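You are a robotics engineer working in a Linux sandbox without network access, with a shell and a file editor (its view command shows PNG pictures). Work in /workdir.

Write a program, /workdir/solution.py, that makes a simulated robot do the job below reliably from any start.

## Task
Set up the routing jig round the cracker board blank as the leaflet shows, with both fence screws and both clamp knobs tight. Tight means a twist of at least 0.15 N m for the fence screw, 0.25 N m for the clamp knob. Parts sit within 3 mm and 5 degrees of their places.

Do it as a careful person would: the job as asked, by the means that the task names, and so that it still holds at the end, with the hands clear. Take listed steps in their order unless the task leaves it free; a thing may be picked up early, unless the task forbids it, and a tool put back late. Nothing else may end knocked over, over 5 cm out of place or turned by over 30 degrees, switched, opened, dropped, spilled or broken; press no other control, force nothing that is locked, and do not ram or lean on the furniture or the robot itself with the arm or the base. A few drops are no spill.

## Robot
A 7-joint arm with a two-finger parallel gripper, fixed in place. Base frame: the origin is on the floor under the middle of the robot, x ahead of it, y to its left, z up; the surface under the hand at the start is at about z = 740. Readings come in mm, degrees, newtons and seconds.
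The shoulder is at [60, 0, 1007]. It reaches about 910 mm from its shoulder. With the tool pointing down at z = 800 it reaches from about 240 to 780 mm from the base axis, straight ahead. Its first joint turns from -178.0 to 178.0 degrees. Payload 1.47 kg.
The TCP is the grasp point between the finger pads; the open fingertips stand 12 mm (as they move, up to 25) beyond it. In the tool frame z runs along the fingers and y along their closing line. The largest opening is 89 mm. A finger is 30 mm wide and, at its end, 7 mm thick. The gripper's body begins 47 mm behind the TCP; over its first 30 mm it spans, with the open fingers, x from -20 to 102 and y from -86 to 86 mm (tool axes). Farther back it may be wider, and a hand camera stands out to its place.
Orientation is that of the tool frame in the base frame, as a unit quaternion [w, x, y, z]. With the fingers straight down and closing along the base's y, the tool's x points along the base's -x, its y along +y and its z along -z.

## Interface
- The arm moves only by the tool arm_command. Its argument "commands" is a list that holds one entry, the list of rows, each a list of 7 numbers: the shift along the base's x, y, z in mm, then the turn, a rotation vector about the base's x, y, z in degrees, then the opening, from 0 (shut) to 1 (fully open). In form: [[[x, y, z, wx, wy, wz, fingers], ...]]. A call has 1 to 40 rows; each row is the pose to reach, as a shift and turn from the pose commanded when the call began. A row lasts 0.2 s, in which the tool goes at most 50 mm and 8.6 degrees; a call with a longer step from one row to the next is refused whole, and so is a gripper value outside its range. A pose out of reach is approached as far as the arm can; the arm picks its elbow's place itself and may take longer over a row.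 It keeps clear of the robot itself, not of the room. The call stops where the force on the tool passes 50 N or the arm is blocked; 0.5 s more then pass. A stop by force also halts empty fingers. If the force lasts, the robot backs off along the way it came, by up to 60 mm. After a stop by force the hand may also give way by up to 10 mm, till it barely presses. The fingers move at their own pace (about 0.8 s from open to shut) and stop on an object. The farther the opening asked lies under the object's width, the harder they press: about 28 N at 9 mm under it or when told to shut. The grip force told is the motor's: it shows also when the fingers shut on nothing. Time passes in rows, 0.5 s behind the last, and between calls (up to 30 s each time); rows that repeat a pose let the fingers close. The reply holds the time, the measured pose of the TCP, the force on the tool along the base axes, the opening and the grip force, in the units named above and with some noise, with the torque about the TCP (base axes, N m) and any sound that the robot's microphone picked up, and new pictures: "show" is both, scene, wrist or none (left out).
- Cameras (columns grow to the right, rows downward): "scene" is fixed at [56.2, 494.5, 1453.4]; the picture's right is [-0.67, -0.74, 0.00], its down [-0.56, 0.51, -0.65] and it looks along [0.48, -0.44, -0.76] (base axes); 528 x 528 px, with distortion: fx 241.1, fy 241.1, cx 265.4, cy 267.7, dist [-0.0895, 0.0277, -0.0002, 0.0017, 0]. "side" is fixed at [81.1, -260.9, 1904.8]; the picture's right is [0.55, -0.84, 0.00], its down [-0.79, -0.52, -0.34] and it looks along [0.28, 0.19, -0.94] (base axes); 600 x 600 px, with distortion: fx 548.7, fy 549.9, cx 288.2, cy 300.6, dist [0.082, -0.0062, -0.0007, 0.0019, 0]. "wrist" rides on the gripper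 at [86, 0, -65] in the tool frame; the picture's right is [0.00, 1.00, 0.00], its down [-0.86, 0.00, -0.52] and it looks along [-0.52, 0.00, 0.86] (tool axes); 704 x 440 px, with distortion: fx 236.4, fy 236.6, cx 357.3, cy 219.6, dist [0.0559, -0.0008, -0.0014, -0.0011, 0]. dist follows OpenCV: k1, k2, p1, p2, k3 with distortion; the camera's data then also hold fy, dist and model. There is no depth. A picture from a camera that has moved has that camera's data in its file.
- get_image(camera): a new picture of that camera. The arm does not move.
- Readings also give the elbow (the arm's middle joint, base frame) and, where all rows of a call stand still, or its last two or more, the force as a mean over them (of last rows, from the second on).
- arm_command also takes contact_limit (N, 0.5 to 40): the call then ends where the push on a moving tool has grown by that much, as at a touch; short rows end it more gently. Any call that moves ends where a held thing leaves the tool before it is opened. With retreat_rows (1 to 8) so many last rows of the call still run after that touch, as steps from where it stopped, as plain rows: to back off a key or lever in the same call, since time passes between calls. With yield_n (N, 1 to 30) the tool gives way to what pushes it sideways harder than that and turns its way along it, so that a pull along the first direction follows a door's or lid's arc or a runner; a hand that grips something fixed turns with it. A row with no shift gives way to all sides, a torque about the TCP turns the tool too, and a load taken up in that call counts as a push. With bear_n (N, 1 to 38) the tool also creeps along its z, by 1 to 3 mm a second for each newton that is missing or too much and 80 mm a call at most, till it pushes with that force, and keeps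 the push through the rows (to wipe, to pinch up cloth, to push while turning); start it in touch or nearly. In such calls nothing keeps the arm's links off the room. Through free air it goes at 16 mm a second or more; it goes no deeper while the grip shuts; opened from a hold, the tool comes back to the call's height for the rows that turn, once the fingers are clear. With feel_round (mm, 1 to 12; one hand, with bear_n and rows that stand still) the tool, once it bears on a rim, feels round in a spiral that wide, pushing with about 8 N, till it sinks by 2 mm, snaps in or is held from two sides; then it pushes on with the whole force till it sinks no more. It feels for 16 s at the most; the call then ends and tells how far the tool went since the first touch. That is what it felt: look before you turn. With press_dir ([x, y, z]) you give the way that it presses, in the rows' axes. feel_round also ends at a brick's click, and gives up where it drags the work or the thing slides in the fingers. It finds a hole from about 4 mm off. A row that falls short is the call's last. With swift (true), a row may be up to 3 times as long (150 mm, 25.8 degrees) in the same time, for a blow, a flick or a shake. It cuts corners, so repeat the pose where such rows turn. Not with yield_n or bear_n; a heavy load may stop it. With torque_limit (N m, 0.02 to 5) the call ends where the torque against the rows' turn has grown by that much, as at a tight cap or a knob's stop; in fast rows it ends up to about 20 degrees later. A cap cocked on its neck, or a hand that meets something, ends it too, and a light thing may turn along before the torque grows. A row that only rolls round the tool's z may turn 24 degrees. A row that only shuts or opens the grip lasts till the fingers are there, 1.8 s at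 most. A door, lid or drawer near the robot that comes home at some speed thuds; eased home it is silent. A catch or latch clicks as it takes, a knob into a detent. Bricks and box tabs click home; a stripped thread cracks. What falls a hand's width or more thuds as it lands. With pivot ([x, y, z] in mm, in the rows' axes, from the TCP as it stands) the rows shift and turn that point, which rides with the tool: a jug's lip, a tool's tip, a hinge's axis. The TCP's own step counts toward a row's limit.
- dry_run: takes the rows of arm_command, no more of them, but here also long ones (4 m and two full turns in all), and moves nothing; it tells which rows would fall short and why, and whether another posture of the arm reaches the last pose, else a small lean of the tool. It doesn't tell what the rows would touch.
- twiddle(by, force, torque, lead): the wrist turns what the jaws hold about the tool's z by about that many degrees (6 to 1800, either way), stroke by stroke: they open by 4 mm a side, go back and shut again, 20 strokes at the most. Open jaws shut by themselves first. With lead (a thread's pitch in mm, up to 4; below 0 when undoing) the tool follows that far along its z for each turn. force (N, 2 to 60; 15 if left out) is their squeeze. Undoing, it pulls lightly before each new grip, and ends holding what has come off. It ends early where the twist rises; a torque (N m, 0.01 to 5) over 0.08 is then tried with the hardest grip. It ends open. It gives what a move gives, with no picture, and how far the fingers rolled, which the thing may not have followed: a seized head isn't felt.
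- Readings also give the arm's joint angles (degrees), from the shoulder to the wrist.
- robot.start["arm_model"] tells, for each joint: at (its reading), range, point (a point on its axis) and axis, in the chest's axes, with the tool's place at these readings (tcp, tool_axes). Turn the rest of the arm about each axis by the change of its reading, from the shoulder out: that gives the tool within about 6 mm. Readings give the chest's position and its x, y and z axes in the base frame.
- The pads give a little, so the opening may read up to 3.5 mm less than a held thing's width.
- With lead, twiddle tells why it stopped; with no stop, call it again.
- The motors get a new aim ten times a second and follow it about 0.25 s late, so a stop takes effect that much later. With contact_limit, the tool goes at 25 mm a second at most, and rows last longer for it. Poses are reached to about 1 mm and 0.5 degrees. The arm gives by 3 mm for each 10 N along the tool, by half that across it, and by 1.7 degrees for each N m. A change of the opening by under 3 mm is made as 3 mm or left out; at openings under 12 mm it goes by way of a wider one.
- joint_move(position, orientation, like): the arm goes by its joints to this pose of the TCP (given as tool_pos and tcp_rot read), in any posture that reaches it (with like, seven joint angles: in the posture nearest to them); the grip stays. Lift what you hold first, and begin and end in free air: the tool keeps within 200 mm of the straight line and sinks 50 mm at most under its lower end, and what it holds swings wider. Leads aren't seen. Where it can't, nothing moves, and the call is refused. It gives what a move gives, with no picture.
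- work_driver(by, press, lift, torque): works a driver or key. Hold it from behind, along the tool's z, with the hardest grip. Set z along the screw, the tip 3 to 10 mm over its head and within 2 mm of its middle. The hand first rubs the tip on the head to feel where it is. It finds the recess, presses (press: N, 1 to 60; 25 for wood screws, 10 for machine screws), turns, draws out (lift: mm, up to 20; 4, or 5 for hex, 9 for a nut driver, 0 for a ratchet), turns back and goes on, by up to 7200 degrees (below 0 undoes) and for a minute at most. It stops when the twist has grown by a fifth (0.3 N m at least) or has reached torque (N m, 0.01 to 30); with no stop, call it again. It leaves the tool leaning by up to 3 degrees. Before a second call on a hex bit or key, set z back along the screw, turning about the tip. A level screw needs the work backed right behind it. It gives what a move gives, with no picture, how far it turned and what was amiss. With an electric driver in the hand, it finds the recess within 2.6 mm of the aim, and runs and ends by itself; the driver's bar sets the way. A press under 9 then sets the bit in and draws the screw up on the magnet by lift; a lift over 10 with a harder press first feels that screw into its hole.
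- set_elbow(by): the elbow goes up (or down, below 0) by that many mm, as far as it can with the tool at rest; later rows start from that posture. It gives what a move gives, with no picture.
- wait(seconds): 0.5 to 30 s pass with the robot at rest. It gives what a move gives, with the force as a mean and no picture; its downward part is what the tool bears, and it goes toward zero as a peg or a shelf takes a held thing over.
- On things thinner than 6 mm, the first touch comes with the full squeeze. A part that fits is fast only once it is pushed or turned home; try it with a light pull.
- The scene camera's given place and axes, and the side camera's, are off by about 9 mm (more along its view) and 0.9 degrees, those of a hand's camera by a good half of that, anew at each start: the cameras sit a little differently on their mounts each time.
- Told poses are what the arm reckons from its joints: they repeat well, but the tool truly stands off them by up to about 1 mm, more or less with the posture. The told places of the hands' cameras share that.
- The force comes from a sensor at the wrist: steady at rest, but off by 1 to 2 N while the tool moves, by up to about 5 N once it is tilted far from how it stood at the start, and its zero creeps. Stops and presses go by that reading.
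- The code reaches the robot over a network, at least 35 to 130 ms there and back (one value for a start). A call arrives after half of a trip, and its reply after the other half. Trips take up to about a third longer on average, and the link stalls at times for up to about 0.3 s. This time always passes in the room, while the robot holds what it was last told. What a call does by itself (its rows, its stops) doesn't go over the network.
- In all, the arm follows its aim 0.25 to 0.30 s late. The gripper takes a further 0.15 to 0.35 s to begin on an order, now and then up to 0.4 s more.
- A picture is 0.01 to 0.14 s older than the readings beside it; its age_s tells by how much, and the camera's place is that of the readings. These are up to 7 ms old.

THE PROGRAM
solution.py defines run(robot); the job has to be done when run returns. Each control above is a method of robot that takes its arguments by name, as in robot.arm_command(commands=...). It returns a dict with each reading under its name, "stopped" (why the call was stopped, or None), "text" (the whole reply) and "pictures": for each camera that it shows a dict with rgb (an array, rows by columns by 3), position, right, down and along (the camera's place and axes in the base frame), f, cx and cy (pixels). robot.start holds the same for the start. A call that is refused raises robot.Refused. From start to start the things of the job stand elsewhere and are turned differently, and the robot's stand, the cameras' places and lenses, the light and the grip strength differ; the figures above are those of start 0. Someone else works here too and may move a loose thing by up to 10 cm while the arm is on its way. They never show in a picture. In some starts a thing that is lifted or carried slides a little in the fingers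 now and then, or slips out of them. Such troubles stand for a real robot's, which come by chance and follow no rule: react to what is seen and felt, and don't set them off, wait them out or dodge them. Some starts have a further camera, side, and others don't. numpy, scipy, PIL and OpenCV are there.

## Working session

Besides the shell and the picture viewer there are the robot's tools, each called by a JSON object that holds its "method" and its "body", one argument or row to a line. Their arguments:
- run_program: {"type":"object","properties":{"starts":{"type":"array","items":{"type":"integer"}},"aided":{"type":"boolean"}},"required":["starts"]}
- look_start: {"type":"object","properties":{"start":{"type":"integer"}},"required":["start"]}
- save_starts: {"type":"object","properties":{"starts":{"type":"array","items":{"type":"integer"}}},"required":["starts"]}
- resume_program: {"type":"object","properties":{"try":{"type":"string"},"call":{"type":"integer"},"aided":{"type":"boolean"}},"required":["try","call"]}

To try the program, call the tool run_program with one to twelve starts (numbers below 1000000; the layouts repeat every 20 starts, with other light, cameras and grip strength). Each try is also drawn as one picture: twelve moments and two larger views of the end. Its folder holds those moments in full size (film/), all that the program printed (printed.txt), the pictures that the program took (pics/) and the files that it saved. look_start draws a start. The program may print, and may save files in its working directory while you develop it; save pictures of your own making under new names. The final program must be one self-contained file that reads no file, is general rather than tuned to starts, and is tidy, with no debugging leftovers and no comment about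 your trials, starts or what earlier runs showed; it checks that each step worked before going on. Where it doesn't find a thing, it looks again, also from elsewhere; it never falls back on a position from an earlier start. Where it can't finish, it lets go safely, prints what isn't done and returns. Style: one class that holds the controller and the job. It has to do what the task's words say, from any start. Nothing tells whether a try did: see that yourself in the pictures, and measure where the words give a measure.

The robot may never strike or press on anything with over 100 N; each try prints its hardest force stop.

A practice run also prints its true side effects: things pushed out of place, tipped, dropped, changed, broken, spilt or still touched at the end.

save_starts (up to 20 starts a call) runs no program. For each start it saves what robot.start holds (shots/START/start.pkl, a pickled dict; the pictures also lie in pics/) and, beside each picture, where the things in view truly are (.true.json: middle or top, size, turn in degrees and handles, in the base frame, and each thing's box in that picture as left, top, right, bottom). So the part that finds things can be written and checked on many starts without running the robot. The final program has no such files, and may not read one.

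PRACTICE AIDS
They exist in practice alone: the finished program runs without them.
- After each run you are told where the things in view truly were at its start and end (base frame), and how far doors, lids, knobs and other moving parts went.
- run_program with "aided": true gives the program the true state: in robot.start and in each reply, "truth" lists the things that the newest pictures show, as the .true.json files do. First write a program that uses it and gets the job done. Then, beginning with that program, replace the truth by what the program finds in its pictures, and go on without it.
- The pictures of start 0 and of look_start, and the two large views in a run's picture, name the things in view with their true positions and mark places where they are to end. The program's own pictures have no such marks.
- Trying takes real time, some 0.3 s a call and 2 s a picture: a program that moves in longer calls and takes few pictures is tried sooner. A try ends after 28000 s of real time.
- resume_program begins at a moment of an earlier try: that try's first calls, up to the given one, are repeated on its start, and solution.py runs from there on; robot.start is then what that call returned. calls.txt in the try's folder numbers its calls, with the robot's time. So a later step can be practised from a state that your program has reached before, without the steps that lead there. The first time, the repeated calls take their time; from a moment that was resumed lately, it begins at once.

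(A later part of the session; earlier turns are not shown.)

```bash
cd /workdir; sed -n 1350,1910p dev/jig.py
```

```text
        return None

    # ------------------------------------------------------------------ handling

    def has_moved(self, part):
        """Whether a last look from above the grip fails to show the part where it was measured."""
        view, known = self.snap(), self.things
        self.forget(part)
        again = self.refine(part, [view], (3, 2, 1.5, 1.2), (4, 4, 0.3, 1, 1, 3))
        self.things = known
        return again.score < DOUBTFUL or np.linalg.norm(again.p - part.p) > (8 if is_long(part.kind) else 3)

    def lower_onto(self, hold):
        """Lowers the open fingers round a part, just clear of the ground; tells whether they got there."""
        self.feel(hold.p + 5 * UP, hold.R, 4, 4)
        if self.p[2] > hold.p[2] + 7:
            return False
        self.settle(hold.p + 4 * UP, hold.R)
        for force in (3, 5):
            self.feel(hold.p - (hold.gap + 1.5 if hold.gap < NEAR_GROUND else 0) * UP, hold.R, force, 0.7)
            if self.p[2] < hold.p[2] + 1.2:
                if self.reply["stopped"]:
                    self.settle(np.r_[hold.p[:2], self.p[2] + min(hold.gap, 1.5)], hold.R)
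                return True
        return self.p[2] < hold.p[2] + hold.spare

    def take(self, part, hold, check):
        """Grips a part and lifts it; tells whether it is in the hand."""
        above = hold.p + hold.rise * UP
        if not self.fly(above, hold.R):
            return False
        self.grip(hold.opening)
        self.settle(above, hold.R)
        if check and self.has_moved(part):
            return False
        if self.lower_onto(hold):
            astray = ((hold.p - self.p) * (1, 1, hold.gap >= NEAR_GROUND)) @ hold.R * (1, 0, 1)
            self.grip(0)
            if -4.5 < self.width - hold.width < 3 or abs(self.width - HANDLING[part.kind].width + 1.5) < 3:
                self.forget(part)
                self.held, self.gripped = self.thing(part.kind, hold.load.p + astray, hold.load.R), self.width
                if part.kind == "template" and not self.loose("spacers"):
                    self.things.append(self.thing("spacers", part.p, part.R))
            else:
                self.grip(hold.opening)
        self.feel(self.p + hold.rise * UP, hold.R, 25, 5)
        return self.held is not None

    def load_pose(self):
        return self.thing(self.held.kind, self.p + self.R @ self.held.p, self.R @ self.held.R)

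    def tool_for(self, p, R):
        """The pose of the tool that puts the held part at a pose."""
        axes = R @ self.held.R.T
        return p - axes @ self.held.p, axes

    def push(self, rest, depth=0.0):
        """The force on the tool, less that at rest, when it is told to stand deeper by so much."""
        self.follow([(self.p - depth * UP, self.R)] * 3)
        return self.force - rest

    def rings(self, *sizes):
        """Level offsets to try: for each radius and count a ring of them, visited criss-cross."""
        offsets = []
        for radius, count in sizes:
            shares = np.argsort(np.argsort(np.arange(count) * 0.382 % 1)) / count + self.dice.random()
            offsets += [turn("z", 360 * share) @ (radius, 0, 0) for share in shares]
        return offsets

    def travel(self, goal):
        """How far the held part goes from first meeting a seat to resting there."""
        in_fence = self.held.kind == "key" and self.over_base(goal[0])
        return LEVELS[3] if in_fence else HANDLING[self.held.kind].travel

    def insert(self, goal, drop, probes):
        """Feels the held part into its seat, down to where it is let go; tells whether it went in."""
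        travel, dip = self.travel(goal), 9 if self.held.kind == "key" else 4.5
        ring = self.rings((1.2, 6), (2.3, 10), (3.5, 14))
        aim, guided = np.zeros(3), 0
        for probe in range(probes):
            if probe % 6 == 0:
                self.settle(*self.tool_for(goal[0] + (travel + 14) * UP, goal[1]))
                rest = self.push(0)
                p, R = self.tool_for(*goal)
                self.settle(p + aim + (travel + 14) * UP, R)
                self.feel(p + aim + (travel + 4) * UP, R, 3, 2)
            if not self.holding():
                return False
            self.settle(np.r_[(p + aim)[:2], self.p[2] + 3 * bool(self.reply["stopped"] or probe % 6)], R)
            self.feel(p + aim + (travel - dip) * UP, R, 3.5, 0.7)
            push = self.push(rest, 1.2 * bool(self.reply["stopped"]))
            if self.p[2] < p[2] + travel - dip + 1.2:
                return self.sink(p + drop * UP, R, rest)
            side = np.linalg.norm(push[:2])
            guided = guided + 1 if side > max(0.35 * push[2], 1.0) and guided < 2 else 0
            aim = aim + 0.8 * push * (1, 1, 0) / side if guided else ring.pop(0)
            self.follow([(self.p + 3 * UP, R)])
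        return False

    def sink(self, p, R, rest):
        """Lowers a part that has entered its seat, giving way sideways where it binds."""
        key = self.held.kind == "key"  # it is not forced, as it slides the last of the way when it is let go
        for force in (6, 9) if key else (6, 9, 14, 18):
            self.follow([(self.p + 0.2 * self.push(rest, 1.2 * (force > 6)) * (1, 1, 0), self.R)])
            self.feel(np.r_[self.p[:2], p[2] - 0.6], self.R, force, 1.5)
            if self.p[2] < p[2] + (1.5 if force < 9 else 6):
                break
        self.follow([(self.p + self.push(rest) * (0.15, 0.15, 0.2), self.R)])
        return self.holding() and self.p[2] < p[2] + (20 if key else 8)

    def let_go(self, drop=0.0):
        """Opens the hand and lifts it clear; the part is then expected under where it was held."""
        part = self.load_pose()
        self.held = None
        self.grip(self.width + 11)
        self.feel(self.p + self.rise_over(part, self.p, self.R, self.width) * UP, self.R, 12, 5)
        part.p, part.score = part.p - drop * UP, SURE
        self.things.append(part)
        return part

    def put_down(self, goal):
        """Lays the held part on level ground, a screw without pressing on it; tells whether it came that far."""
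        p, R = self.tool_for(*goal)
        if not self.carry(p + 25 * UP, R):
            return False
        self.feel(p + 6 * UP, R, 3, 3)
        if not self.reply["stopped"]:
            self.feel(p + (0.7 if self.held.kind == "screw" else -12) * UP, R, 3, 0.7)
        if self.reply["stopped"]:
            self.follow([(self.p + 1.2 * UP, self.R)])
        return True

    def put_aside(self):
        """Frees the hand of a part that did not go in."""
        self.feel(self.p + (HANDLING[self.held.kind].travel + 10) * UP, self.R, 25, 5)
        hold = Record(p=self.p, R=self.R, width=self.width + 2, load=self.held, drop=6)
        for poses in itertools.islice(self.clearings(self.held.kind, self.load_pose().R), 12):
            cost, *goal = self.setting(hold, poses, 30)
            if not self.holding() or (np.isfinite(cost) and self.put_down(goal)):
                return
        self.feel(self.p - 150 * UP, self.R, 3, 3)

    def recover(self, kind):
        """Looks round under the hand for a part that has left it."""
        lost = self.load_pose()
        self.held = None
        below = np.r_[lost.p[:2], self.jig.p[2]]
        self.feel(self.p + 40 * UP, self.R, 12, 5)
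        self.things.append(self.thing("lost part", below, lost.R, [(-20, 55, SHAPES[kind][0][2])]))
        views = self.look_at(below, 3, True)
        self.forget(*self.loose("lost part"))
        self.scan(views, below, (200, 200), [kind])
        return below

    def feels_walls(self):
        """Whether the held part is stopped on both sides, as it is in a hole."""
        p, R, walls = self.p, self.R, 0
        self.settle(p + 3 * UP, R)
        for side in (1, -1):
            self.feel(p + 3 * UP + 7 * side * R[:, 1], R, 2.5, 0.6)
            walls += bool(self.reply["stopped"])
            self.settle(p + 3 * UP, R)
        self.feel(p, R, 4, 1.5)
        return walls == 2

    def present(self, goal):
        """Carries the held part over a seat; a key that swivels on the way is gauged anew."""
        for _ in range(3):
            bearings = self.gauge() if self.held.kind == "key" else None
            if not self.carry(*self.tool_for(goal[0] + (self.travel(goal) + 14) * UP, goal[1])):
                return False
            if bearings is None or abs(self.sight_key(self.snap())[0] - bearings)[:2].max() < 0.8:
                break
        return True

    def bring_to_seat(self, hold):
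        """Feels the held part into its seat; tells whether it went in."""
        key = self.held.kind == "key"
        for probes in (7, 30, 30) if key else (30,):
            if self.present(hold.goal):
                height = self.p[2] + 8
                if self.insert(hold.goal, hold.drop, probes) and (not key or self.feels_walls()):
                    return True
                self.feel(np.r_[self.p[:2], height], self.R, 25, 5)
        return False

    def deliver(self, hold, to_seat):
        """Brings the held part to a plan's goal; tells whether it got there, and where to look for it."""
        done = self.bring_to_seat(hold) if to_seat else self.put_down(hold.goal)
        if not done and self.holding():
            self.put_aside()
        if not self.holding():
            return False, self.recover(self.held.kind)
        return done, self.let_go(hold.drop * done).p

    # ------------------------------------------------------------------ threads

    def roll(self, angle, step, lead=0.0, **options):
        """Turns the tool about the vertical, or about a held key, clockwise below 0 and along a lead."""
        count = int(abs(angle) / step) + 1
        rows = [[0, 0, float(lead * part / 360), 0, 0, float(part), self.opening]
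                for part in angle * np.arange(1, count + 1) / count]
        if self.held is not None:
            options["pivot"] = (self.key_tip() - self.p).tolist()
        self.note(self.robot.arm_command(commands=[rows], **options))

    def twist(self):
        """The torque about the vertical on the tool as it stands."""
        self.follow([(self.p, self.R)] * 2)
        return self.reply["torque"][2]

    def wind(self, torque, rest, step):
        """Turns on in small steps till the twist has twice been read; tells whether it has."""
        reached = 0
        for _ in range(30):
            twist = self.twist() - rest
            reached += twist >= torque
            if reached == 2 or self.wrist_turn(self.p, self.R) < -165:
                break
            if twist < torque:
                self.roll(-step if twist < 0.4 * torque else -step / 2, step)
        return reached == 2

    def spin(self, part, seat):
        """Turns a screw down, or a knob tight, with the fingers; tells whether that went as it should."""
        thread, how, knob = THREADS[part.kind], HANDLING[part.kind], part.kind == "knob"
        home, opening = self.on_jig(*seat), how.width + (18 if knob else 11)
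        p = home + (thread.tips + self.tip(how.width)) * UP
        out = bearing(home - self.shoulder)
        R = self.attitude(out + 120 + wrap(bearing(part.R[:, 0]) + 30 - out, 60), 0)
        if not self.fly(p + 40 * UP, R):
            return False
        self.grip(opening)
        self.settle(p + 28 * UP, R)
        done = False
        for stroke in range((12 if knob else 6) if self.feel(p, R, 4, 2) < 2.5 else 0):
            if stroke:
                self.grip(opening)
                self.roll((155 - self.wrist_turn(self.p, self.R)) // 60 * 60, 23)
            self.settle(p, self.attitude(bearing(self.R[:, 1]) + 90, 0))
            rest = self.twist()
            self.grip(0)
            if not -4 < self.width - how.width < 7:
                break
            angle = -150 - self.wrist_turn(self.p, self.R)
            if knob:
                self.roll(angle, 10, THREAD_PITCH, torque_limit=0.2)
                done = bool(self.reply["stopped"]) and self.wind(thread.torque, rest, 4)
            else:
                self.roll(angle, 20)
                done = stroke == 5
            if done:
                break
        self.grip(opening)
        self.feel(self.p + 40 * UP, self.R, 12, 5)
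        return done

    def key_arc(self, middle):
        """Turns of the held key, clockwise by tens, through which the hand can swing it at a place."""
        straight = turn("z", -self.wrist_turn(*self.tool_for(middle, np.eye(3))))
        arcs = [[]]
        for angle in range(100, -141, -10):
            R = turn("z", angle) @ straight
            if self.crowding(*self.tool_for(middle, R), (self.width, self.width), 25) == 0:
                arcs[-1].append(R)
            else:
                arcs.append([])
        return max(arcs, key=len)

    def key_bearings(self, key, view):
        """The directions in which a held key's near end, far end and tip lie from the camera."""
        points = np.vstack([KEY_CORNERS, [(side, 0, -KEY_LENGTH) for side in (-2, 2)]])
        rays = key.p + points @ key.R.T - (view.eye - view.p) @ view.R
        seen = np.degrees(np.arctan2(-rays[:, 0], rays[:, 2]))
        return np.array([seen[:-2].min(), seen[:-2].max(), seen[-2:].min()])

    def sight_key(self, view):
        """The bearings of the held key as a view shows them, and how far each can be trusted."""
        angles, eye = np.arange(0, 85, 0.1), (view.eye - view.p) @ view.R
        fan = eye * (1, 0, 1) + 165 * np.c_[-np.sin(np.radians(angles)), 0 * angles, np.cos(np.radians(angles))]
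        pixels = self.project(view, view.p + (fan + np.array([(0, y, 0) for y in (-1, 0, 1)])[:, None]) @ view.R.T)
        orange, light = (ndimage.gaussian_filter1d(sample(image, pixels).mean(0), 3, order=1)
                         for image in (view.tints["orange"], np.float32(view.rgb.mean(2))))
        likely = np.exp(-((angles - self.key_bearings(self.held, view)[:, None]) / 12) ** 2)
        near, far = (orange * likely[0]).argmax(), (-orange * likely[1]).argmax()
        darkening = -light * likely[2] * (angles < angles[near] - 0.8)
        steps = np.nonzero((darkening == ndimage.maximum_filter1d(darkening, 9)) & (darkening > 0.6 * darkening.max()))
        tip = steps[0].max(initial=0)
        return angles[[near, far, tip]], np.array([1.5, 3.0, 4.0 * (darkening[tip] > 1)])

    def gauge(self):
        """Measures how the held key has slid or swivelled in the fingers; gives the bearings that it saw."""
        key = self.held
        facing = self.jig.R @ turn("z", 90 * np.sign(key.R[0, 0]))

        def clear_background(x):
            strip = np.array([self.on_jig(x, y, 5) for y in range(-95, -10, 10)])
            return min(25, *(self.distance(thing, strip).min() for thing in self.things))

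        place = self.on_jig(max((0, 45, -45), key=clear_background), -50, KEY_LENGTH + 25)
        if abs(key.R[1, 0]) > 0.5 or not self.carry(*self.tool_for(place, facing)):
            return None
        view = self.snap()
        seen, trust = self.sight_key(view)

        def slid(x):
            return self.thing("key", key.p + (x[0], 0, x[1]), turn("y", x[2]) @ key.R)

        def misses(x, slack):
            return np.r_[trust * (self.key_bearings(slid(x), view) - seen), x / slack]

        for slack in (0.5, 0.5, 0.5), (2, 4, 6):
            fit = least_squares(misses, np.zeros(3), args=[slack])
            if fit.cost < 4:
                break
        if (abs(fit.x) < (12, 14, 25)).all():
            self.held = slid(fit.x)
        return seen

    def key_tip(self):
        key = self.load_pose()
        return key.p - KEY_LENGTH * key.R[:, 2]

    def drive(self, seat):
        """Feels the held hex key into a screw and turns it tight; tells whether it is tight."""
        head = self.on_jig(*seat) + SHAPES["screw"][0][1] * UP
        middle, misses, strokes, tight = head + KEY_LENGTH * UP, 5, 0, False
        ring = [np.zeros(3)] + self.rings((1.6, 6), (3.0, 10), (1.0, 4), (2.3, 8), (4.2, 14))
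        while ring and not tight and self.holding():
            if misses >= 5:
                self.gauge()
                arc, misses, height = self.key_arc(middle), 0, 8
                if len(arc) < 11 or not self.carry(*self.tool_for(middle + 20 * UP, arc[0])):
                    return False
            p, R = self.tool_for(middle + ring[0], arc[0])
            self.settle(p + height * UP, R)
            rest = self.twist()
            self.feel(p - 11 * UP, R, 2.5, 0.8)
            touch = self.key_tip()[2] - head[2]
            if touch > -6.5:
                self.roll(-72, 4, torque_limit=0.14, **PRESSING)
            depth = self.key_tip()[2] - head[2]
            inside = -6.5 < touch and -9 < depth < max(touch - 2.6, -2.6)
            if inside and not self.reply["stopped"] and len(arc) > 13:
                self.roll(-10 * (len(arc) - 13), 4, torque_limit=0.14, **PRESSING)
            if self.reply["stopped"] and touch > -6.5 and self.key_tip()[2] - head[2] > -9:
                self.follow([(self.p, self.R)] * 7, **dict(PRESSING, bear_n=6))
                tight = self.wind(THREADS["screw"].torque, rest, 2)
                self.roll(3, 3)
            strokes = strokes + 1 if inside and strokes < 3 else 0
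            if not strokes:
                ring.pop(0)
                misses += 1 if -6.5 < depth < 4 else 3
            height = max(touch, 0) + 6
            self.feel(self.p + (height - depth) * UP, self.R, 18, 2.5)
        self.feel(self.p + 12 * UP, self.R, 18, 4)
        return tight

    # ------------------------------------------------------------------ the job

    def in_seat(self, part, pose):
        period, miss = LOOKS[part.kind].period, part.p - pose[0]
        askew = abs(wrap(bearing(part.R[:, 0]) - bearing(pose[1][:, 0]), period)) if period >= 180 else 0
        if part.kind == "key":
            leaning = self.over_base(part.p)
            return (np.linalg.norm(miss[:2]) < 8 + 8 * leaning and -10 - 12 * leaning < miss[2] < 10
                    and (leaning or askew < 15) and slope(part.R[:, 2]) < 15)
        sink = THREADS[part.kind].sink if part.kind in THREADS else 0
        tilt = min(slope(part.R[:, 2]), slope(-part.R[:, 2]) if period == 180 else 180)
        return (np.linalg.norm(miss[:2]) < 2.7 and -4.5 - sink < miss[2] < 3.5
                and askew < 4 and tilt < (4 if period >= 180 else 15))

    def seen_at(self, kind, pose):
        """The part of a kind as a close look shows it about a pose, however poorly."""
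        old = [thing for thing in self.loose(kind) if np.linalg.norm(thing.p - pose[0]) < 15]
        views = self.look_at(pose[0], 2, is_long(kind), old[0] if old else None)
        known = self.things
        self.forget(*old)
        guesses = [self.thing(kind, pose[0] + rise * UP, turn("z", spin) @ pose[1]) for rise in (0, 4, -4)
                   for spin in range(0, 60 if kind == "knob" else 1, 15)]
        fits = [self.refine(guess, views, (3, 2, 1.5, 1.2), (3, 3, 5, 4, 4, 8)) for guess in guesses]
        best = max(fits, key=lambda fit: (fit.score > DOUBTFUL, fit.evidence if kind in THREADS else fit.score))
        best = self.right_way_up(best, views)
        self.things = known
        return best

    def accept(self, part, pose):
        """Books a part as seated at a pose; a round one keeps the turn in which it was seen."""
        self.forget(*(thing for thing in self.loose(part.kind) if np.linalg.norm(thing.p - part.p) < 15))
        R = pose[1] if LOOKS[part.kind].period >= 180 else turn("z", bearing(part.R[:, 0]))
        part = self.thing(part.kind, pose[0], R)
        part.seated = True
        self.things.append(part)
        if sum(thing.seated for thing in self.things if thing.kind == part.kind) == LOOKS[part.kind].count:
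            self.forget(*self.loose(part.kind) if part.kind != "key" else ())
        return part

    def note_homes(self):
        holder = self.loose("key holder")[0]
        self.homes = [(holder.p + KEY_LENGTH * UP, turn("z", spin) @ holder.R) for spin in (0, 180)]

    def find_key(self):
        """The hex key; its holder is where the key is seen before it is first taken."""
        key = self.find("key")
        if not self.loose("key holder"):
            raise Stuck("the hex key's holder was not found")
        self.note_homes()
        return key

    def find_holder(self):
        """Measures the key's holder afresh, as its board may have been pushed."""
        holder = self.loose("key holder")[0]
        views = self.look_at(holder.p + 30 * UP, 3, False, holder)
        self.forget(holder)
        places = self.plane(holder.p, self.jig.R, 28, 28, 7).reshape(-1, 3)
        best = max((self.refine(self.thing(holder.kind, p, holder.R), views, slack=(8, 8) + (0.02,) * 4)
                    for p in places), key=lambda fit: fit.score)
        self.things.append(best if best.score > SURE and np.linalg.norm(best.p - holder.p) > 2 else holder)
        self.note_homes()

    def stand_key(self, poses):
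        key = self.fit("key", poses)
        key.seated, key.score = False, SURE

    def relay(self, part, seats):
        """Lays a part down where it is easier to take; tells whether it was moved."""
        hold = self.plan_relay(part, seats)
        if not (hold and self.take(part, hold, True)):
            return False
        self.deliver(hold, False)
        return True

    def make_room(self, part, seats):
        """Moves what keeps the fingers from a part: the nearest small part, or for a while the hex key."""
        if part.kind == "screw" and any(self.distance(key, part.p) < 110 for key in self.loose("key")):
            self.find_key()
            berth = np.r_[seats[0][0][:2], self.jig.p[2] + KEY_LENGTH]
            self.stand_key([(berth, self.jig.R @ turn("z", spin)) for spin in range(0, 360, 45)])
            for _ in range(3):
                part = self.find(part.kind, part.p)
                if self.relay(part, seats):
                    break
            self.stand_key(self.homes)
            return
        others = [thing for kind in SMALL_PARTS for thing in self.loose(kind)
                  if thing is not part and self.distance(thing, part.p) < 70]
        if others:
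            self.move_away(min(others, key=lambda thing: self.distance(thing, part.p)))

    def move_away(self, sighting):
        """Lays a part that is not wanted yet down on free ground beside the jig."""
        part = self.inspect(sighting)
        if part is not None:
            self.relay(part, None)

    def clear_seat(self, kind, pose):
        """Takes parts of other kinds off the jig where they lie in the way of a seat."""
        seat = self.thing(kind, *pose)
        for thing in [thing for other in SMALL_PARTS if other != kind for thing in self.loose(other)]:
            if thing.score >= SURE and self.over_base(thing.p) and self.distance(seat, thing.p) < 45:
                self.move_away(thing)

    def fit(self, kind, poses):
        """Puts a part into its seat, in one of the poses, and sees it there."""
        near, avoid, last = None, [], None
        for _ in range(12):
            self.clear_seat(kind, poses[0])
            part = self.find(kind, near, avoid)
            if self.in_seat(part, poses[0]):
                return self.accept(part, poses[0])
            hold = self.plan(part, poses, True)
            to_seat = hold is not None
            hold = hold or self.plan_relay(part, poses)
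            if hold is None:
                if any(np.linalg.norm(part.p - p) < 12 for p in avoid):
                    self.make_room(part, poses)
                avoid.append(part.p)
                continue
            unmoved = last is not None and np.linalg.norm(part.p - last) < 3
            last = part.p
            done, near = self.deliver(hold, to_seat) if self.take(part, hold, not unmoved) else (False, part.p)
            if not done:
                self.bad_holds.append(hold)
                avoid += [part.p] * unmoved
            if to_seat and np.linalg.norm((near - hold.goal[0])[:2]) < 25:
                part = self.seen_at(kind, hold.goal)
                if part.score > 0.3 and self.in_seat(part, hold.goal):
                    return self.accept(part, hold.goal)
        raise Stuck(f"the {kind} did not go into its place")

    def fasten(self, kind, seat):
        """Fits a threaded part, turns it home and sees that it has gone all the way down."""
        poses, home = self.seat_poses(kind, seat), self.on_jig(*seat)
        part = self.fit(kind, poses)
        for _ in range(3):
            done = self.spin(part, seat)
            part.seated = False
            seen = self.seen_at(kind, (home, part.R))
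            if seen.score < DOUBTFUL:
                part = self.fit(kind, poses)
            elif done and -5 < seen.p[2] - home[2] < 2.7:
                self.accept(seen, (home, seen.R))
                return
            else:
                part = self.accept(seen, poses[0])
        raise Stuck(f"the {kind} could not be turned home")

    def tighten(self, seats):
        """Tightens the screws in these seats with the hex key, and sees it back in its holder."""
        for attempt in range(8):
            key = self.find_key()
            home = min(self.homes, key=lambda pose: angle_between(pose[1], key.R))
            if not self.in_seat(key, home):
                self.find_holder()
                self.stand_key(self.homes)
            elif not seats:
                return
            else:
                hold = self.plan(key, [home], True)
                if hold and self.take(key, hold, attempt < 2):
                    seats = [seat for seat in seats if not self.drive(seat)]
                    self.deliver(hold, True)
                if hold:
                    self.bad_holds.append(hold)
        raise Stuck("the screws could not be tightened with the hex key")

    def park(self):
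        """Empties the hand and takes it clear of the jig."""
        if self.holding():
            self.put_aside()
            self.let_go()
        if self.jig is not None and not self.fly(*self.overhead()):
            self.feel(self.p + 100 * UP, self.R, 8, 5)

    def do_step(self, kind, seats):
        for seat in seats:
            if kind in THREADS:
                self.fasten(kind, seat)
            else:
                self.fit(kind, self.seat_poses(kind, seat))
        if kind == "screw":
            self.tighten(seats)

    def work(self):
        done = 0
        try:
            self.find_base()
            self.survey(self.calibrate())
            for kind, seats in STEPS:
                self.do_step(kind, seats)
                done += 1
        except (Stuck, self.robot.Refused) as trouble:
            print(f"Stopped: {trouble}. Not done: {', '.join(kind for kind, _ in STEPS[done:])}.")
        else:
            print("The jig is set up, with both screws and both knobs tight.")
        self.park()


def run(robot):
    JigSetter(robot).work()
```

```bash
cd /workdir; sed -n 1132,1351p dev/jig.py; cat dev/dbg.py; cat dev/ed.py
```

```text
    # ------------------------------------------------------------------ planning a move

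    def grips(self, part, to_seat):
        """Where the fingers can close on a part: their line, the width, the points met, the cost."""
        how, layers = HANDLING[part.kind], SHAPES[part.kind]
        period, R = LOOKS[part.kind].period, part.R
        lying = period == 0 and abs(R[2, 2]) < 0.98
        if lying:
            R = R @ turn("z", bearing(R[2]))
        for spin in range(0, 360, {0: 15, 60: 30}.get(period, 180)):
            frame = R @ turn("z", spin)
            if abs(frame[2, 1]) > 0.2:
                continue
            on_lobes = period == 60 and spin % 60 == 0
            columns = (0,) if period == 0 or on_lobes else (-11, 0, 11)
            for index, (bottom, top, outline, *_) in enumerate(layers[:1 + (lying and not to_seat)]):
                heights = np.arange(bottom + 0.5, min(top, bottom + 16) if index else top)
                points = np.array([[(x, 0, z) for z in heights] for x in columns])
                yield (frame[:, 1], 2 * outline[2] if index else how.width + 6 * on_lobes,
                       part.p + how.middle * R[:, 1] + points @ frame.T, 5 * (on_lobes or index))
        if part.kind == "key" and R[2, 2] < 0.5 and abs(R[2, 0]) < 0.2:
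            points = np.array([[(0, y, z) for z in np.arange(-8.5, 9)] for y in (-6, 0, 6)])
            for side in (1, -1):
                yield side * R[:, 0], 2 * layers[0][2][2], part.p + points @ R.T, 0
        if part.kind == "key" and abs(R[2, 2]) < 0.2 and not to_seat:
            for side, wing in itertools.product((1, -1), repeat=2):
                points = np.array([[(wing * x, y, 0) for y in np.arange(-9.5, 10)] for x in (16, 24, 32)])
                yield side * R[:, 2], 18, part.p + points @ R.T, 6
        if part.kind == "key" and R[2, 2] < -0.7 and not to_seat:
            points = part.p - np.arange(KEY_LENGTH - 18, KEY_LENGTH)[None, :, None] * R[:, 2]
            for spin in range(0, 360, 30):
                across = R @ turn("z", spin)[:, 1]
                if abs(across[2]) < 0.25:
                    yield across, 6, points, 0
        if lying and not to_seat and abs(R[2, 2]) < 0.4:
            for side in (1, -1):
                across = side * R[:, 2] * (1, 1, 0) / np.linalg.norm(R[:2, 2])
                yield across, 2 * layers[0][1] + 1, part.p + np.arange(-3.5, 4)[None, :, None] * UP, 8

    def hold_at(self, part, R, width, points, to_seat):
        """The best place for the tool, turned to R, to grip these points of a part; or None."""
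        how, tip, middle = HANDLING[part.kind], self.tip(width), points.mean((0, 1))
        x, z = np.meshgrid(np.arange(-14, 15, 2.0), tip - np.arange(-3, 22, 0.75))
        offsets = np.c_[x.ravel(), 0 * x.ravel(), z.ravel()]
        inside = (points - middle) @ R + offsets[:, None, None]
        depth = np.minimum(15 - abs(inside[..., 0]), tip - inside[..., 2])
        hold = (ramp(depth, 0, 4) * (inside[..., 2] > tip - 26)).sum(2).mean(1)
        rim = [(x, tip) for x in (-15, -7.5, 0, 7.5, 15)] + [(x, tip - back) for x in (-15, 15) for back in (7, 14)]
        shut, wide = ((middle - offsets @ R.T)[:, None]
                      + np.array([(x, side * y, z) for x, z in rim for side in (1, -1)]) @ R.T
                      for y in (width / 2, width / 2 + 11))
        drop = np.maximum(how.ledge + 1.2 - ((shut - part.p) @ part.R[:, 2]).min(1), 0) * to_seat
        good = (hold > 3.2) & (drop <= how.fall)
        if not good.any():
            return None
        offsets, hold, drop, tips = offsets[good], hold[good], drop[good], np.hstack([shut[good], wide[good]])

        def clearance(things):
            near = [thing for thing in things if self.distance(thing, middle) < width / 2 + 45]
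            return np.min([np.full(len(tips), 20.0)] + [self.distance(thing, tips).min(1) for thing in near], 0)

        gap, room = clearance(self.floors), clearance(self.things)
        costs = 1.5 * np.maximum(min(0.85 * points.shape[1], 17 if to_seat else 9) - hold, 0) + 0.4 * drop
        costs += 0.12 * abs(offsets[:, 0] + 6 * (part.kind == "key")) + 0.3 * np.maximum(3 - gap, 0)
        costs += 0.02 * abs(tip - offsets[:, 2] - (14 if part.kind == "key" else -3))
        costs[(gap < 0.8) | (room < 0.8) | (clearance([part]) < -1.3)] = np.inf
        best = (costs + 0.8 * np.maximum(7 - room, 0)).argmin()
        if np.isinf(costs[best]):
            return None
        p = middle - R @ offsets[best]
        return Record(p=p, R=R, width=width, load=self.thing(part.kind, (part.p - p) @ R, R.T @ part.R),
                      drop=drop[best], gap=gap[best], spare=np.clip(hold[best] - 4, 1.2, 3.5), cost=costs[best])

    def holds(self, part, to_seat):
        """Poses of the tool that grip a part well, each as deep as is useful; the best first."""
        options = []
        for skew in (0, -20, 20) if is_lying(part) and not to_seat else (0,):
            squared = self.thing(part.kind, part.p, turn("z", skew) @ part.R)  # as the closing fingers turn it
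            for (across, width, points, cost), tilt in itertools.product(self.grips(squared, to_seat), GRIP_TILTS):
                R = self.tilted(across, tilt)
                seated = squared.R.T @ R
                if to_seat and (slope(-seated[:, 2]) > 64 or seated[2, 0] < -0.6):
                    continue
                posture = self.inverse(part.p - 20 * R[:, 2], R)
                hold = posture is not None and self.hold_at(squared, R, width, points, to_seat)
                if hold:
                    hold.cost += 2 * ramp(posture[3], 60, 25)  # the elbow is nearly straight
                    hold.cost += cost + abs(tilt) / 12 + abs(skew) / 2 + abs(self.wrist_turn(hold.p, R)) / 120
                    hold.cost += 8 * (part.kind == "key" and seated[2, 0] > -0.1)  # its tip is hidden
                    hold.failures = sum(np.linalg.norm(bad.p - hold.p) < 15 and angle_between(bad.R, R) < 20
                                        for bad in self.bad_holds)
                    hold.cost += 4 * hold.failures
                    options.append(hold)
        return sorted(options, key=lambda option: option.cost)

    def crowding(self, p, R, widths, rise, part=None):
        """The cost of the room round a pose and above it; infinite if the hand cannot go there."""
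        if (self.room(p, R, widths[0], self.floors) < 0.2
                or any(self.inverse(p + lift * UP, R) is None for lift in (0, rise))):
            return np.inf
        room = self.room(p, R, widths[0], self.things)
        for lift in np.linspace(0, rise, 4):
            if room > 0.5:
                room = min(room, self.room(p + lift * UP, R, widths[1], self.things + [part] * (part is not None)))
        return 0.8 * max(7 - room, 0) if room > 0.5 else np.inf

    def setting(self, hold, poses, rise):
        """The cheapest way to bring a held part into one of the poses: cost, place and turn."""
        options = []
        for p, R in poses:
            axes = R @ hold.load.R.T
            if abs(axes[2, 1]) < 0.25:
                wrist = self.wrist_turn(p, axes)
                options.append(((abs(wrist - self.wrist_turn(hold.p, hold.R)) + abs(wrist)) / 120, p, R, axes))
        best = np.inf, None, None
        for cost, p, R, axes in sorted(options, key=lambda option: option[0]):
            if cost < best[0]:
                at = p + hold.drop * UP - axes @ hold.load.p
                cost += self.crowding(at, axes, (hold.width, hold.width + 8), rise)
                best = min(best, (cost, p, R), key=lambda option: option[0])
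        return best

    def plan(self, part, poses, to_seat):
        """The cheapest way to take a part and bring it into one of the poses, if any are given; or None."""
        known, best = self.things, None
        self.forget(part)
        for hold in self.holds(part, to_seat):
            if best is not None and hold.cost > best.cost - 1.5:
                break
            hold.rise = max(self.rise_over(part, hold.p, hold.R, hold.width), 55 * (part.kind == "key"))
            cost, hold.opening = min(
                (self.crowding(hold.p, hold.R, (hold.width, opening), hold.rise, part), opening)
                for opening in hold.width + np.array([16, 11, 7])[min(hold.failures, 2):])
            hold.cost += cost
            if poses and hold.cost < (best.cost if best else np.inf):
                cost, *hold.goal = self.setting(hold, poses, HANDLING[part.kind].travel + 20)
                hold.cost += cost
            if hold.cost < (best.cost if best else np.inf):
                best = hold
        self.things = known
        return best

    def seat_poses(self, kind, seat):
        """The poses in which a part rests in its seat, before any thread is turned."""
        p = self.on_jig(*seat) + (THREADS[kind].sink if kind in THREADS else 0) * UP
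        step = LOOKS[kind].period if LOOKS[kind].period >= 180 else 15
        return [(p, self.jig.R @ turn("z", spin)) for spin in range(0, 360, step)]

    def clearings(self, kind, R):
        """Sets of poses for a part, tilted like R, on free level ground; first near the jig's middle."""
        halves = SHAPES[kind][0][2][2:4] if is_long(kind) else (25, 25)
        patch = self.plane(np.zeros(3), self.jig.R, halves[0] + 10, halves[1] + 10, 10).reshape(-1, 3)
        square = turn("z", bearing(self.jig.R[:, 0]) - bearing(R[:, 0])) @ R
        turns = [turn("z", yaw) @ square for yaw in range(0, 360, 180 if is_long(kind) else 15)]
        places = itertools.product(range(-480, 481, 40), range(-135, 106, 40))
        used = []

        def gaps(things, points):
            return np.min([self.distance(thing, points) for thing in things], 0)

        for (x, y), level in itertools.product(sorted(places, key=lambda xy: np.hypot(*xy)), LEVELS[:3]):
            ground = self.on_jig(x, y, level + 1) + patch
            if (all(np.hypot(x - a, y - b) > 75 for a, b in used)
                    and (abs(gaps(self.floors, ground) - 1) < 0.5).mean() > 0.97
                    and gaps(self.things, ground + 5 * UP).min() > 12):
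                used.append((x, y))
                p = self.on_jig(x, y, level + self.underside(kind, R))
                bodies = [p + self.solid(kind)[::11] @ axes.T for axes in turns]
                yield [(p, axes) for axes, body in zip(turns, bodies)
                       if gaps(self.things, body).min() > 10 and gaps(self.floors, body).min() > -1]

    def stopovers(self, part, seats):
        """Poses on free ground from which a part can be seated: first those that forgive a small turn."""
        known, safe, tight = self.things, [], []
        self.forget(part, *(key for key in self.loose("key") if self.over_base(key.p)))
        for poses in itertools.islice(self.clearings(part.kind, self.at_rest(part)), 16):
            ways = [self.plan(self.thing(part.kind, *pose), seats, True) for pose in poses]
            costs = np.array([way.cost if way else np.inf for way in ways] or [np.inf])
            worst = np.max([costs, np.roll(costs, 1), np.roll(costs, -1)], 0)
            if np.isfinite(worst.min()):
                safe.append([pose for pose, cost in zip(poses, worst) if cost < worst.min() + 3])
            tight += [pose for pose, way in zip(poses, ways) if way]
            if len(safe) == 2:
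                break
        self.things = known
        return sum(safe, []), tight

    def open_ground(self, part, R, on_base):
        """Poses for a part, tilted like R, on the first few clearings; on the base only if that is allowed."""
        known = self.things
        self.forget(part)
        allowed = (poses for poses in self.clearings(part.kind, R)
                   if poses and (on_base or not self.over_base(poses[0][0])))
        poses = sum(itertools.islice(allowed, 5), [])
        self.things = known
        return poses

    def relay_goals(self, part, seats):
        """Sets of poses to lay a part down in, those first that bring it nearest to being seated."""
        rest = self.at_rest(part)
        if part.R[2, 2] > -0.7:
            yield from self.stopovers(part, seats) if seats else ()
        else:
            spins = [turn("z", spin) for spin in range(0, 360, LOOKS[part.kind].period or 15)]
            for angle in (90, 110 if part.kind == "knob" else 60):
                poses = self.open_ground(part, rest @ tipped(part.kind, angle), bool(seats))
                yield [(p, axes @ spin) for p, axes in poses[::2] for spin in spins]
        yield [(p, axes) for p, axes in self.open_ground(part, rest, bool(seats)) if np.linalg.norm(p - part.p) > 60]

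    def plan_relay(self, part, seats):
        """A way to lay a part down where, and so that, it is easier to take to its seat; or None."""
        if not self.plan(part, None, False):
            return None
        for poses in filter(None, self.relay_goals(part, seats)):
            for fall in (0, 4, 9):
                hold = self.plan(part, [(p + fall * UP, axes) for p, axes in poses], False)
                if hold:
                    return hold
        return None



import pickle, time, traceback
np.set_printoptions(suppress=True, precision=1, linewidth=200)
def tl(R): return np.degrees(np.arcsin(np.clip(-R[2, 0], -1, 1)))
class Count:
    def __init__(s, robot): s.r = robot; s.n = 0; s.start = robot.start; s.Refused = robot.Refused; s.refused = []
    def __getattr__(s, k):
        def f(**a):
            s.n += 1
            try: return getattr(s.r, k)(**a)
            except s.Refused as e:
                s.refused.append(str(e)[:70]); raise
        return f
class Dbg(JigSetter):
    def __init__(s, robot):
        s.T = {}; s.log = []; s.t0 = time.time(); s.scans = []; s.now = []; s.gauges = []; s.ev = open('ev.txt', 'w', buffering=1); s.plans = []
        s.stats = []; s.seens = []
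        super().__init__(Count(robot))
    def say(s, *a): print('#%d %ds' % (s.robot.n, s.reply.get('clock', 0)), *a, file=s.ev)
    def J(s, p): return (s.jig.R.T @ (p - s.jig.p)).round(1)
    def note(s, r):
        if r.get('truth') and r.get('pictures'): s.now = r['truth']
        super().note(r)
        if r.get('stopped') and 'as much as was asked' not in r['stopped']: s.say('   STOP', r['stopped'], s.force)
        if 'twid' in r.get('text', '') or 'rolled' in r.get('text', ''): s.say('   TW', ' | '.join(l for l in r['text'].split('\n') if 'roll' in l or 'stop' in l or 'sound' in l), s.J(s.p), 'j7', s.joints[6])
        elif 'sound' in r.get('text', ''): s.say('   SOUND', [l for l in r['text'].split('\n') if 'sound' in l])
        return r
    def snap(s):
        v = super().snap(); v.n = len(s.log)
        s.log.append({k: x for k, x in vars(v).items() if k not in ('tints', 'smooth', 'open', 'rgb')})
        s.log[-1]['truth'] = s.reply.get('truth')
        return v
    def state(s): return pickle.dumps((s.things, s.floors))
    def scan(s, views, middle, span, kinds):
        s.scans.append(([v.n for v in views], middle, span, list(kinds), s.state()))
        super().scan(views, middle, span, kinds)
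        if span[0] > 100: s.say('  scan', len(s.scans) - 1, s.J(middle), span, ' '.join('%s:%s' % (k, ','.join('%.2f' % t.score for t in s.loose(k))) for k in kinds))
    def err(s, t, back=3):
        L = [o for v in s.log[-back:] for o in v['truth'] or [] if o['name'].split()[-1] == t.kind]
        if not L: return ''
        b = min(L, key=lambda o: np.linalg.norm(t.p - o['centre']))
        return 'err %s t%s' % ((t.p - b['centre']).round(1), b['tilt'])
    def d(s, t, back=3): return 'None' if t is None else '%s %.2f %s t%.0f y%.1f %s' % (t.kind, t.score, s.J(t.p), slope(t.R[:, 2]), bearing(s.jig.R.T @ t.R[:, 0]), s.err(t, back))
    def inspect(s, part):
        k = len(s.scans); r = super().inspect(part)
        s.say(' inspect', k, s.d(r) if r else 'NONE for ' + s.d(part)); return r
    def deliver(s, h, to_seat):
        s.stats.append(s.held.kind[:2] + ('' if to_seat else '>'))
        return super().deliver(h, to_seat)
    def drive(s, seat):
        s.tw = []; s.driving = s.on_jig(*seat) + 17 * UP; s.say('  drive', seat, 'arc', len(s.key_arc(s.driving + 87 * UP)), 'tilt %.0f' % tl(s.R))
        r = super().drive(seat); s.driving = None; s.say('  drive', r, ' '.join(s.tw)); s.stats.append('D' if r else 'NODRIVE'); return r
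    driving = None
    def tipat(s):
        k = s.load_pose(); return str(s.jig.R.T @ (k.p - 87 * k.R[:, 2] - s.driving)).replace('  ', ' ').replace('[ ', '[')
    def plan_relay(s, part, seat):
        s.plans.append((part, seat, s.state())); r = super().plan_relay(part, seat)
        if r is None: s.say(' NO PLAN', len(s.plans) - 1); s.stats.append('noplan')
        return r
    def has_moved(s, part):
        r = super().has_moved(part)
        if r: s.say('  MOVED?', len(s.log) - 1, s.err(part, 1)); s.stats.append('moved')
        return r
    def take(s, part, hold, check):
        h = hold; ax = h.goal[1] @ h.load.R.T
        s.say('  take cost %.1f tilt %.0f wr %.0f open %.0f/%.0f load %s drop %.1f gap %.1f -> tilt %.0f wr %.0f %s' % (h.cost, tl(h.R), s.wrist_turn(h.p, h.R), h.opening, h.width, h.load.p, h.drop, h.gap, tl(ax), s.wrist_turn(h.goal[0], ax), s.J(h.goal[0]).round()))
        s.hold = hold; r = super().take(part, hold, check)
        if not r: s.say('  take FAILED'); s.stats.append('notaken')
        return r
    def grip(s, w):
        super().grip(w)
        if w == 0 and getattr(s, 'hold', None) is not None and np.linalg.norm(s.p - s.hold.p) < 8:
            s.say('  gripped %.1f off %s F %s' % (s.width, (s.p - s.hold.p), s.force))
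    def gauge(s):
        a = s.held; n = len(s.log); s.gauging = True; r = super().gauge(); s.gauging = False; b = s.held; s.brg = r
        tip = lambda k: k.p - 87 * k.R[:, 2]
        o = [o for o in (s.log[-1]['truth'] or []) if 'key' in o['name']]
        s.gauges.append((len(s.log) - 1, a, b))
        s.say('  gauge', len(s.log) > n and n, 'c', a.p, b.p - a.p, 'tip', tip(b) - tip(a), o and 'mid err %s t%s' % ((b.p - 39 * b.R[:, 2] - (o[0]['centre'] - s.p) @ s.R), o[0]['tilt']))
        return r
    gauging = False
    def sight_key(s, view):
        r = super().sight_key(view)
        if not s.gauging:
            s.say('  recheck', view.n, r[0] - s.brg)
            if abs(r[0] - s.brg)[:2].max() >= 0.8: s.stats.append('SWIVEL')
        return r
    def find_holder(s):
        a = s.loose('key holder')[0]; n = len(s.log); super().find_holder(); b = s.loose('key holder')[0]; s.say('  holder', n, b.p - a.p, '%.2f' % b.score)
    def fly(s, p, R, untangle=True):
        if not untangle: s.say('   untangled', s.J(s.p), s.joints)
        r = super().fly(p, R, untangle)
        if not r and untangle and s.jig is not None and s.inverse(p, R) is not None: s.say('   fly failed', s.J(s.p), s.J(p), 'tilt %.0f wr %.0f' % (tl(R), s.wrist_turn(p, R)), len(s.robot.refused)); s.robot.refused = []
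        return r
    def carry(s, p, R):
        r = super().carry(p, R)
        if not r: s.say('  carry FAILED', s.J(s.p), s.J(p), s.width)
        return r
    def insert(s, goal, drop, n):
        s.goal = goal; s.probes = []; r = super().insert(goal, drop, n)
        s.say('  insert', r, ' '.join(s.probes)); s.stats.append(str(len(s.probes)) if r else 'NOTIN'); s.goal = None
        return r
    def push(s, rest, depth=0.0):
        r = super().push(rest, depth)
        if getattr(s, 'goal', None) is not None and s.held is not None and np.ndim(rest):
            s.probes.append(('%s%s' % (s.jig.R.T @ (s.load_pose().p - s.goal[0]), (s.jig.R.T @ r).round())).replace('. ', ' ').replace('.]', ']').replace('  ', ' ').replace('[ ', '['))
        return r
    def feels_walls(s):
        s.walls = []; r = super().feels_walls(); s.say('  walls', r, s.walls); s.walls = None; s.stats.append('W' if r else 'NOWALL'); return r
    walls = None
    def feel(s, p, R, force=4.0, step=1.5):
        a = s.p; r = super().feel(p, R, force, step)
        if s.walls is not None: s.walls.append('%.1f %s' % (np.linalg.norm(s.p - a), s.force))
        return r
    def recover(s, kind):
        s.say('  LOST', kind, s.J(s.p)); s.stats.append('LOST'); return super().recover(kind)
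    def put_aside(s):
        s.say('  put aside'); return super().put_aside()
    def fit(s, kind, poses):
        s.say('==', kind, s.J(poses[0][0]), '%ds real' % (time.time() - s.t0)); return super().fit(kind, poses)
    def spin(s, part, seat):
        s.tw = []; r = super().spin(part, seat); s.say('  spin', r, ' '.join(s.tw)); s.stats.append('T' if r else 'NOTTIGHT'); return r
    tw = []
    def roll(s, angle, step, lead=0.0, **o):
        a = s.wrist_turn(s.p, s.R); w = s.width; t = s.driving is not None and s.tipat(); super().roll(angle, step, lead, **o)
        if angle < -9 and t: s.tw.append('%s>%s%.0f%s' % (t, s.tipat(), s.wrist_turn(s.p, s.R) - a, '!' if s.reply['stopped'] else ''))
        elif angle < -20: s.tw.append('[%.0f w%.1f>%.1f T%.2f%s]' % (s.wrist_turn(s.p, s.R) - a, w, s.width, s.reply['torque'][2], '!' if s.reply['stopped'] else ''))
    def twist(s):
        r = super().twist(); s.tw.append('%.2f' % r); return r
    def seen_at(s, kind, pose):
        s.seens.append((len(s.log), kind, pose, s.state())); r = super().seen_at(kind, pose)
        s.say(' seen_at', len(s.seens) - 1, s.d(r, 2), 'miss', s.jig.R.T @ (r.p - pose[0])); return r
    def find(s, *a):
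        if time.time() - s.t0 > CAP: raise TimeoutError()
        return super().find(*a)
    def save(s):
        pickle.dump(dict(log=s.log, scans=s.scans, mount=s.mount, cast=s.cast, jig=s.jig, things=s.things, floors=s.floors, gauges=s.gauges, plans=s.plans, seens=s.seens,
                         start={k: v for k, v in s.robot.start.items() if k != 'pictures'}), open('log.pkl', 'wb'))


CAP = 7000
def run(robot):
    s = Dbg(robot)
    try:
        job(s) if 'job' in globals() else s.work()
    except Exception:
        traceback.print_exc(file=s.ev); print(traceback.format_exc()[-400:])
    finally:
        s.save(); s.say('END %ds real' % (time.time() - s.t0), ' '.join(s.stats))
class Ed:
    def __init__(s, f='/workdir/dev/jig.py'): s.f=f; s.s=open(f).read()
    def rep(s,a,b,n=1):
        assert s.s.count(a)==n, (s.s.count(a), a)
        s.s=s.s.replace(a,b)
    def meth(s,name,new):
        "replace a whole method"
        import re
        m=re.search(r'\n    def %s\(.*?(?=\n\n    (?:def |@|# ---|patience)|\n\n\n)'%name, s.s, re.S); assert m, name
        s.s=s.s[:m.start()]+('\n'+new.strip('\n') if new else '')+s.s[m.end()+(0 if new else 1):]
    def save(s):
        compile(s.s,s.f,'exec'); open(s.f,'w').write(s.s)
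```

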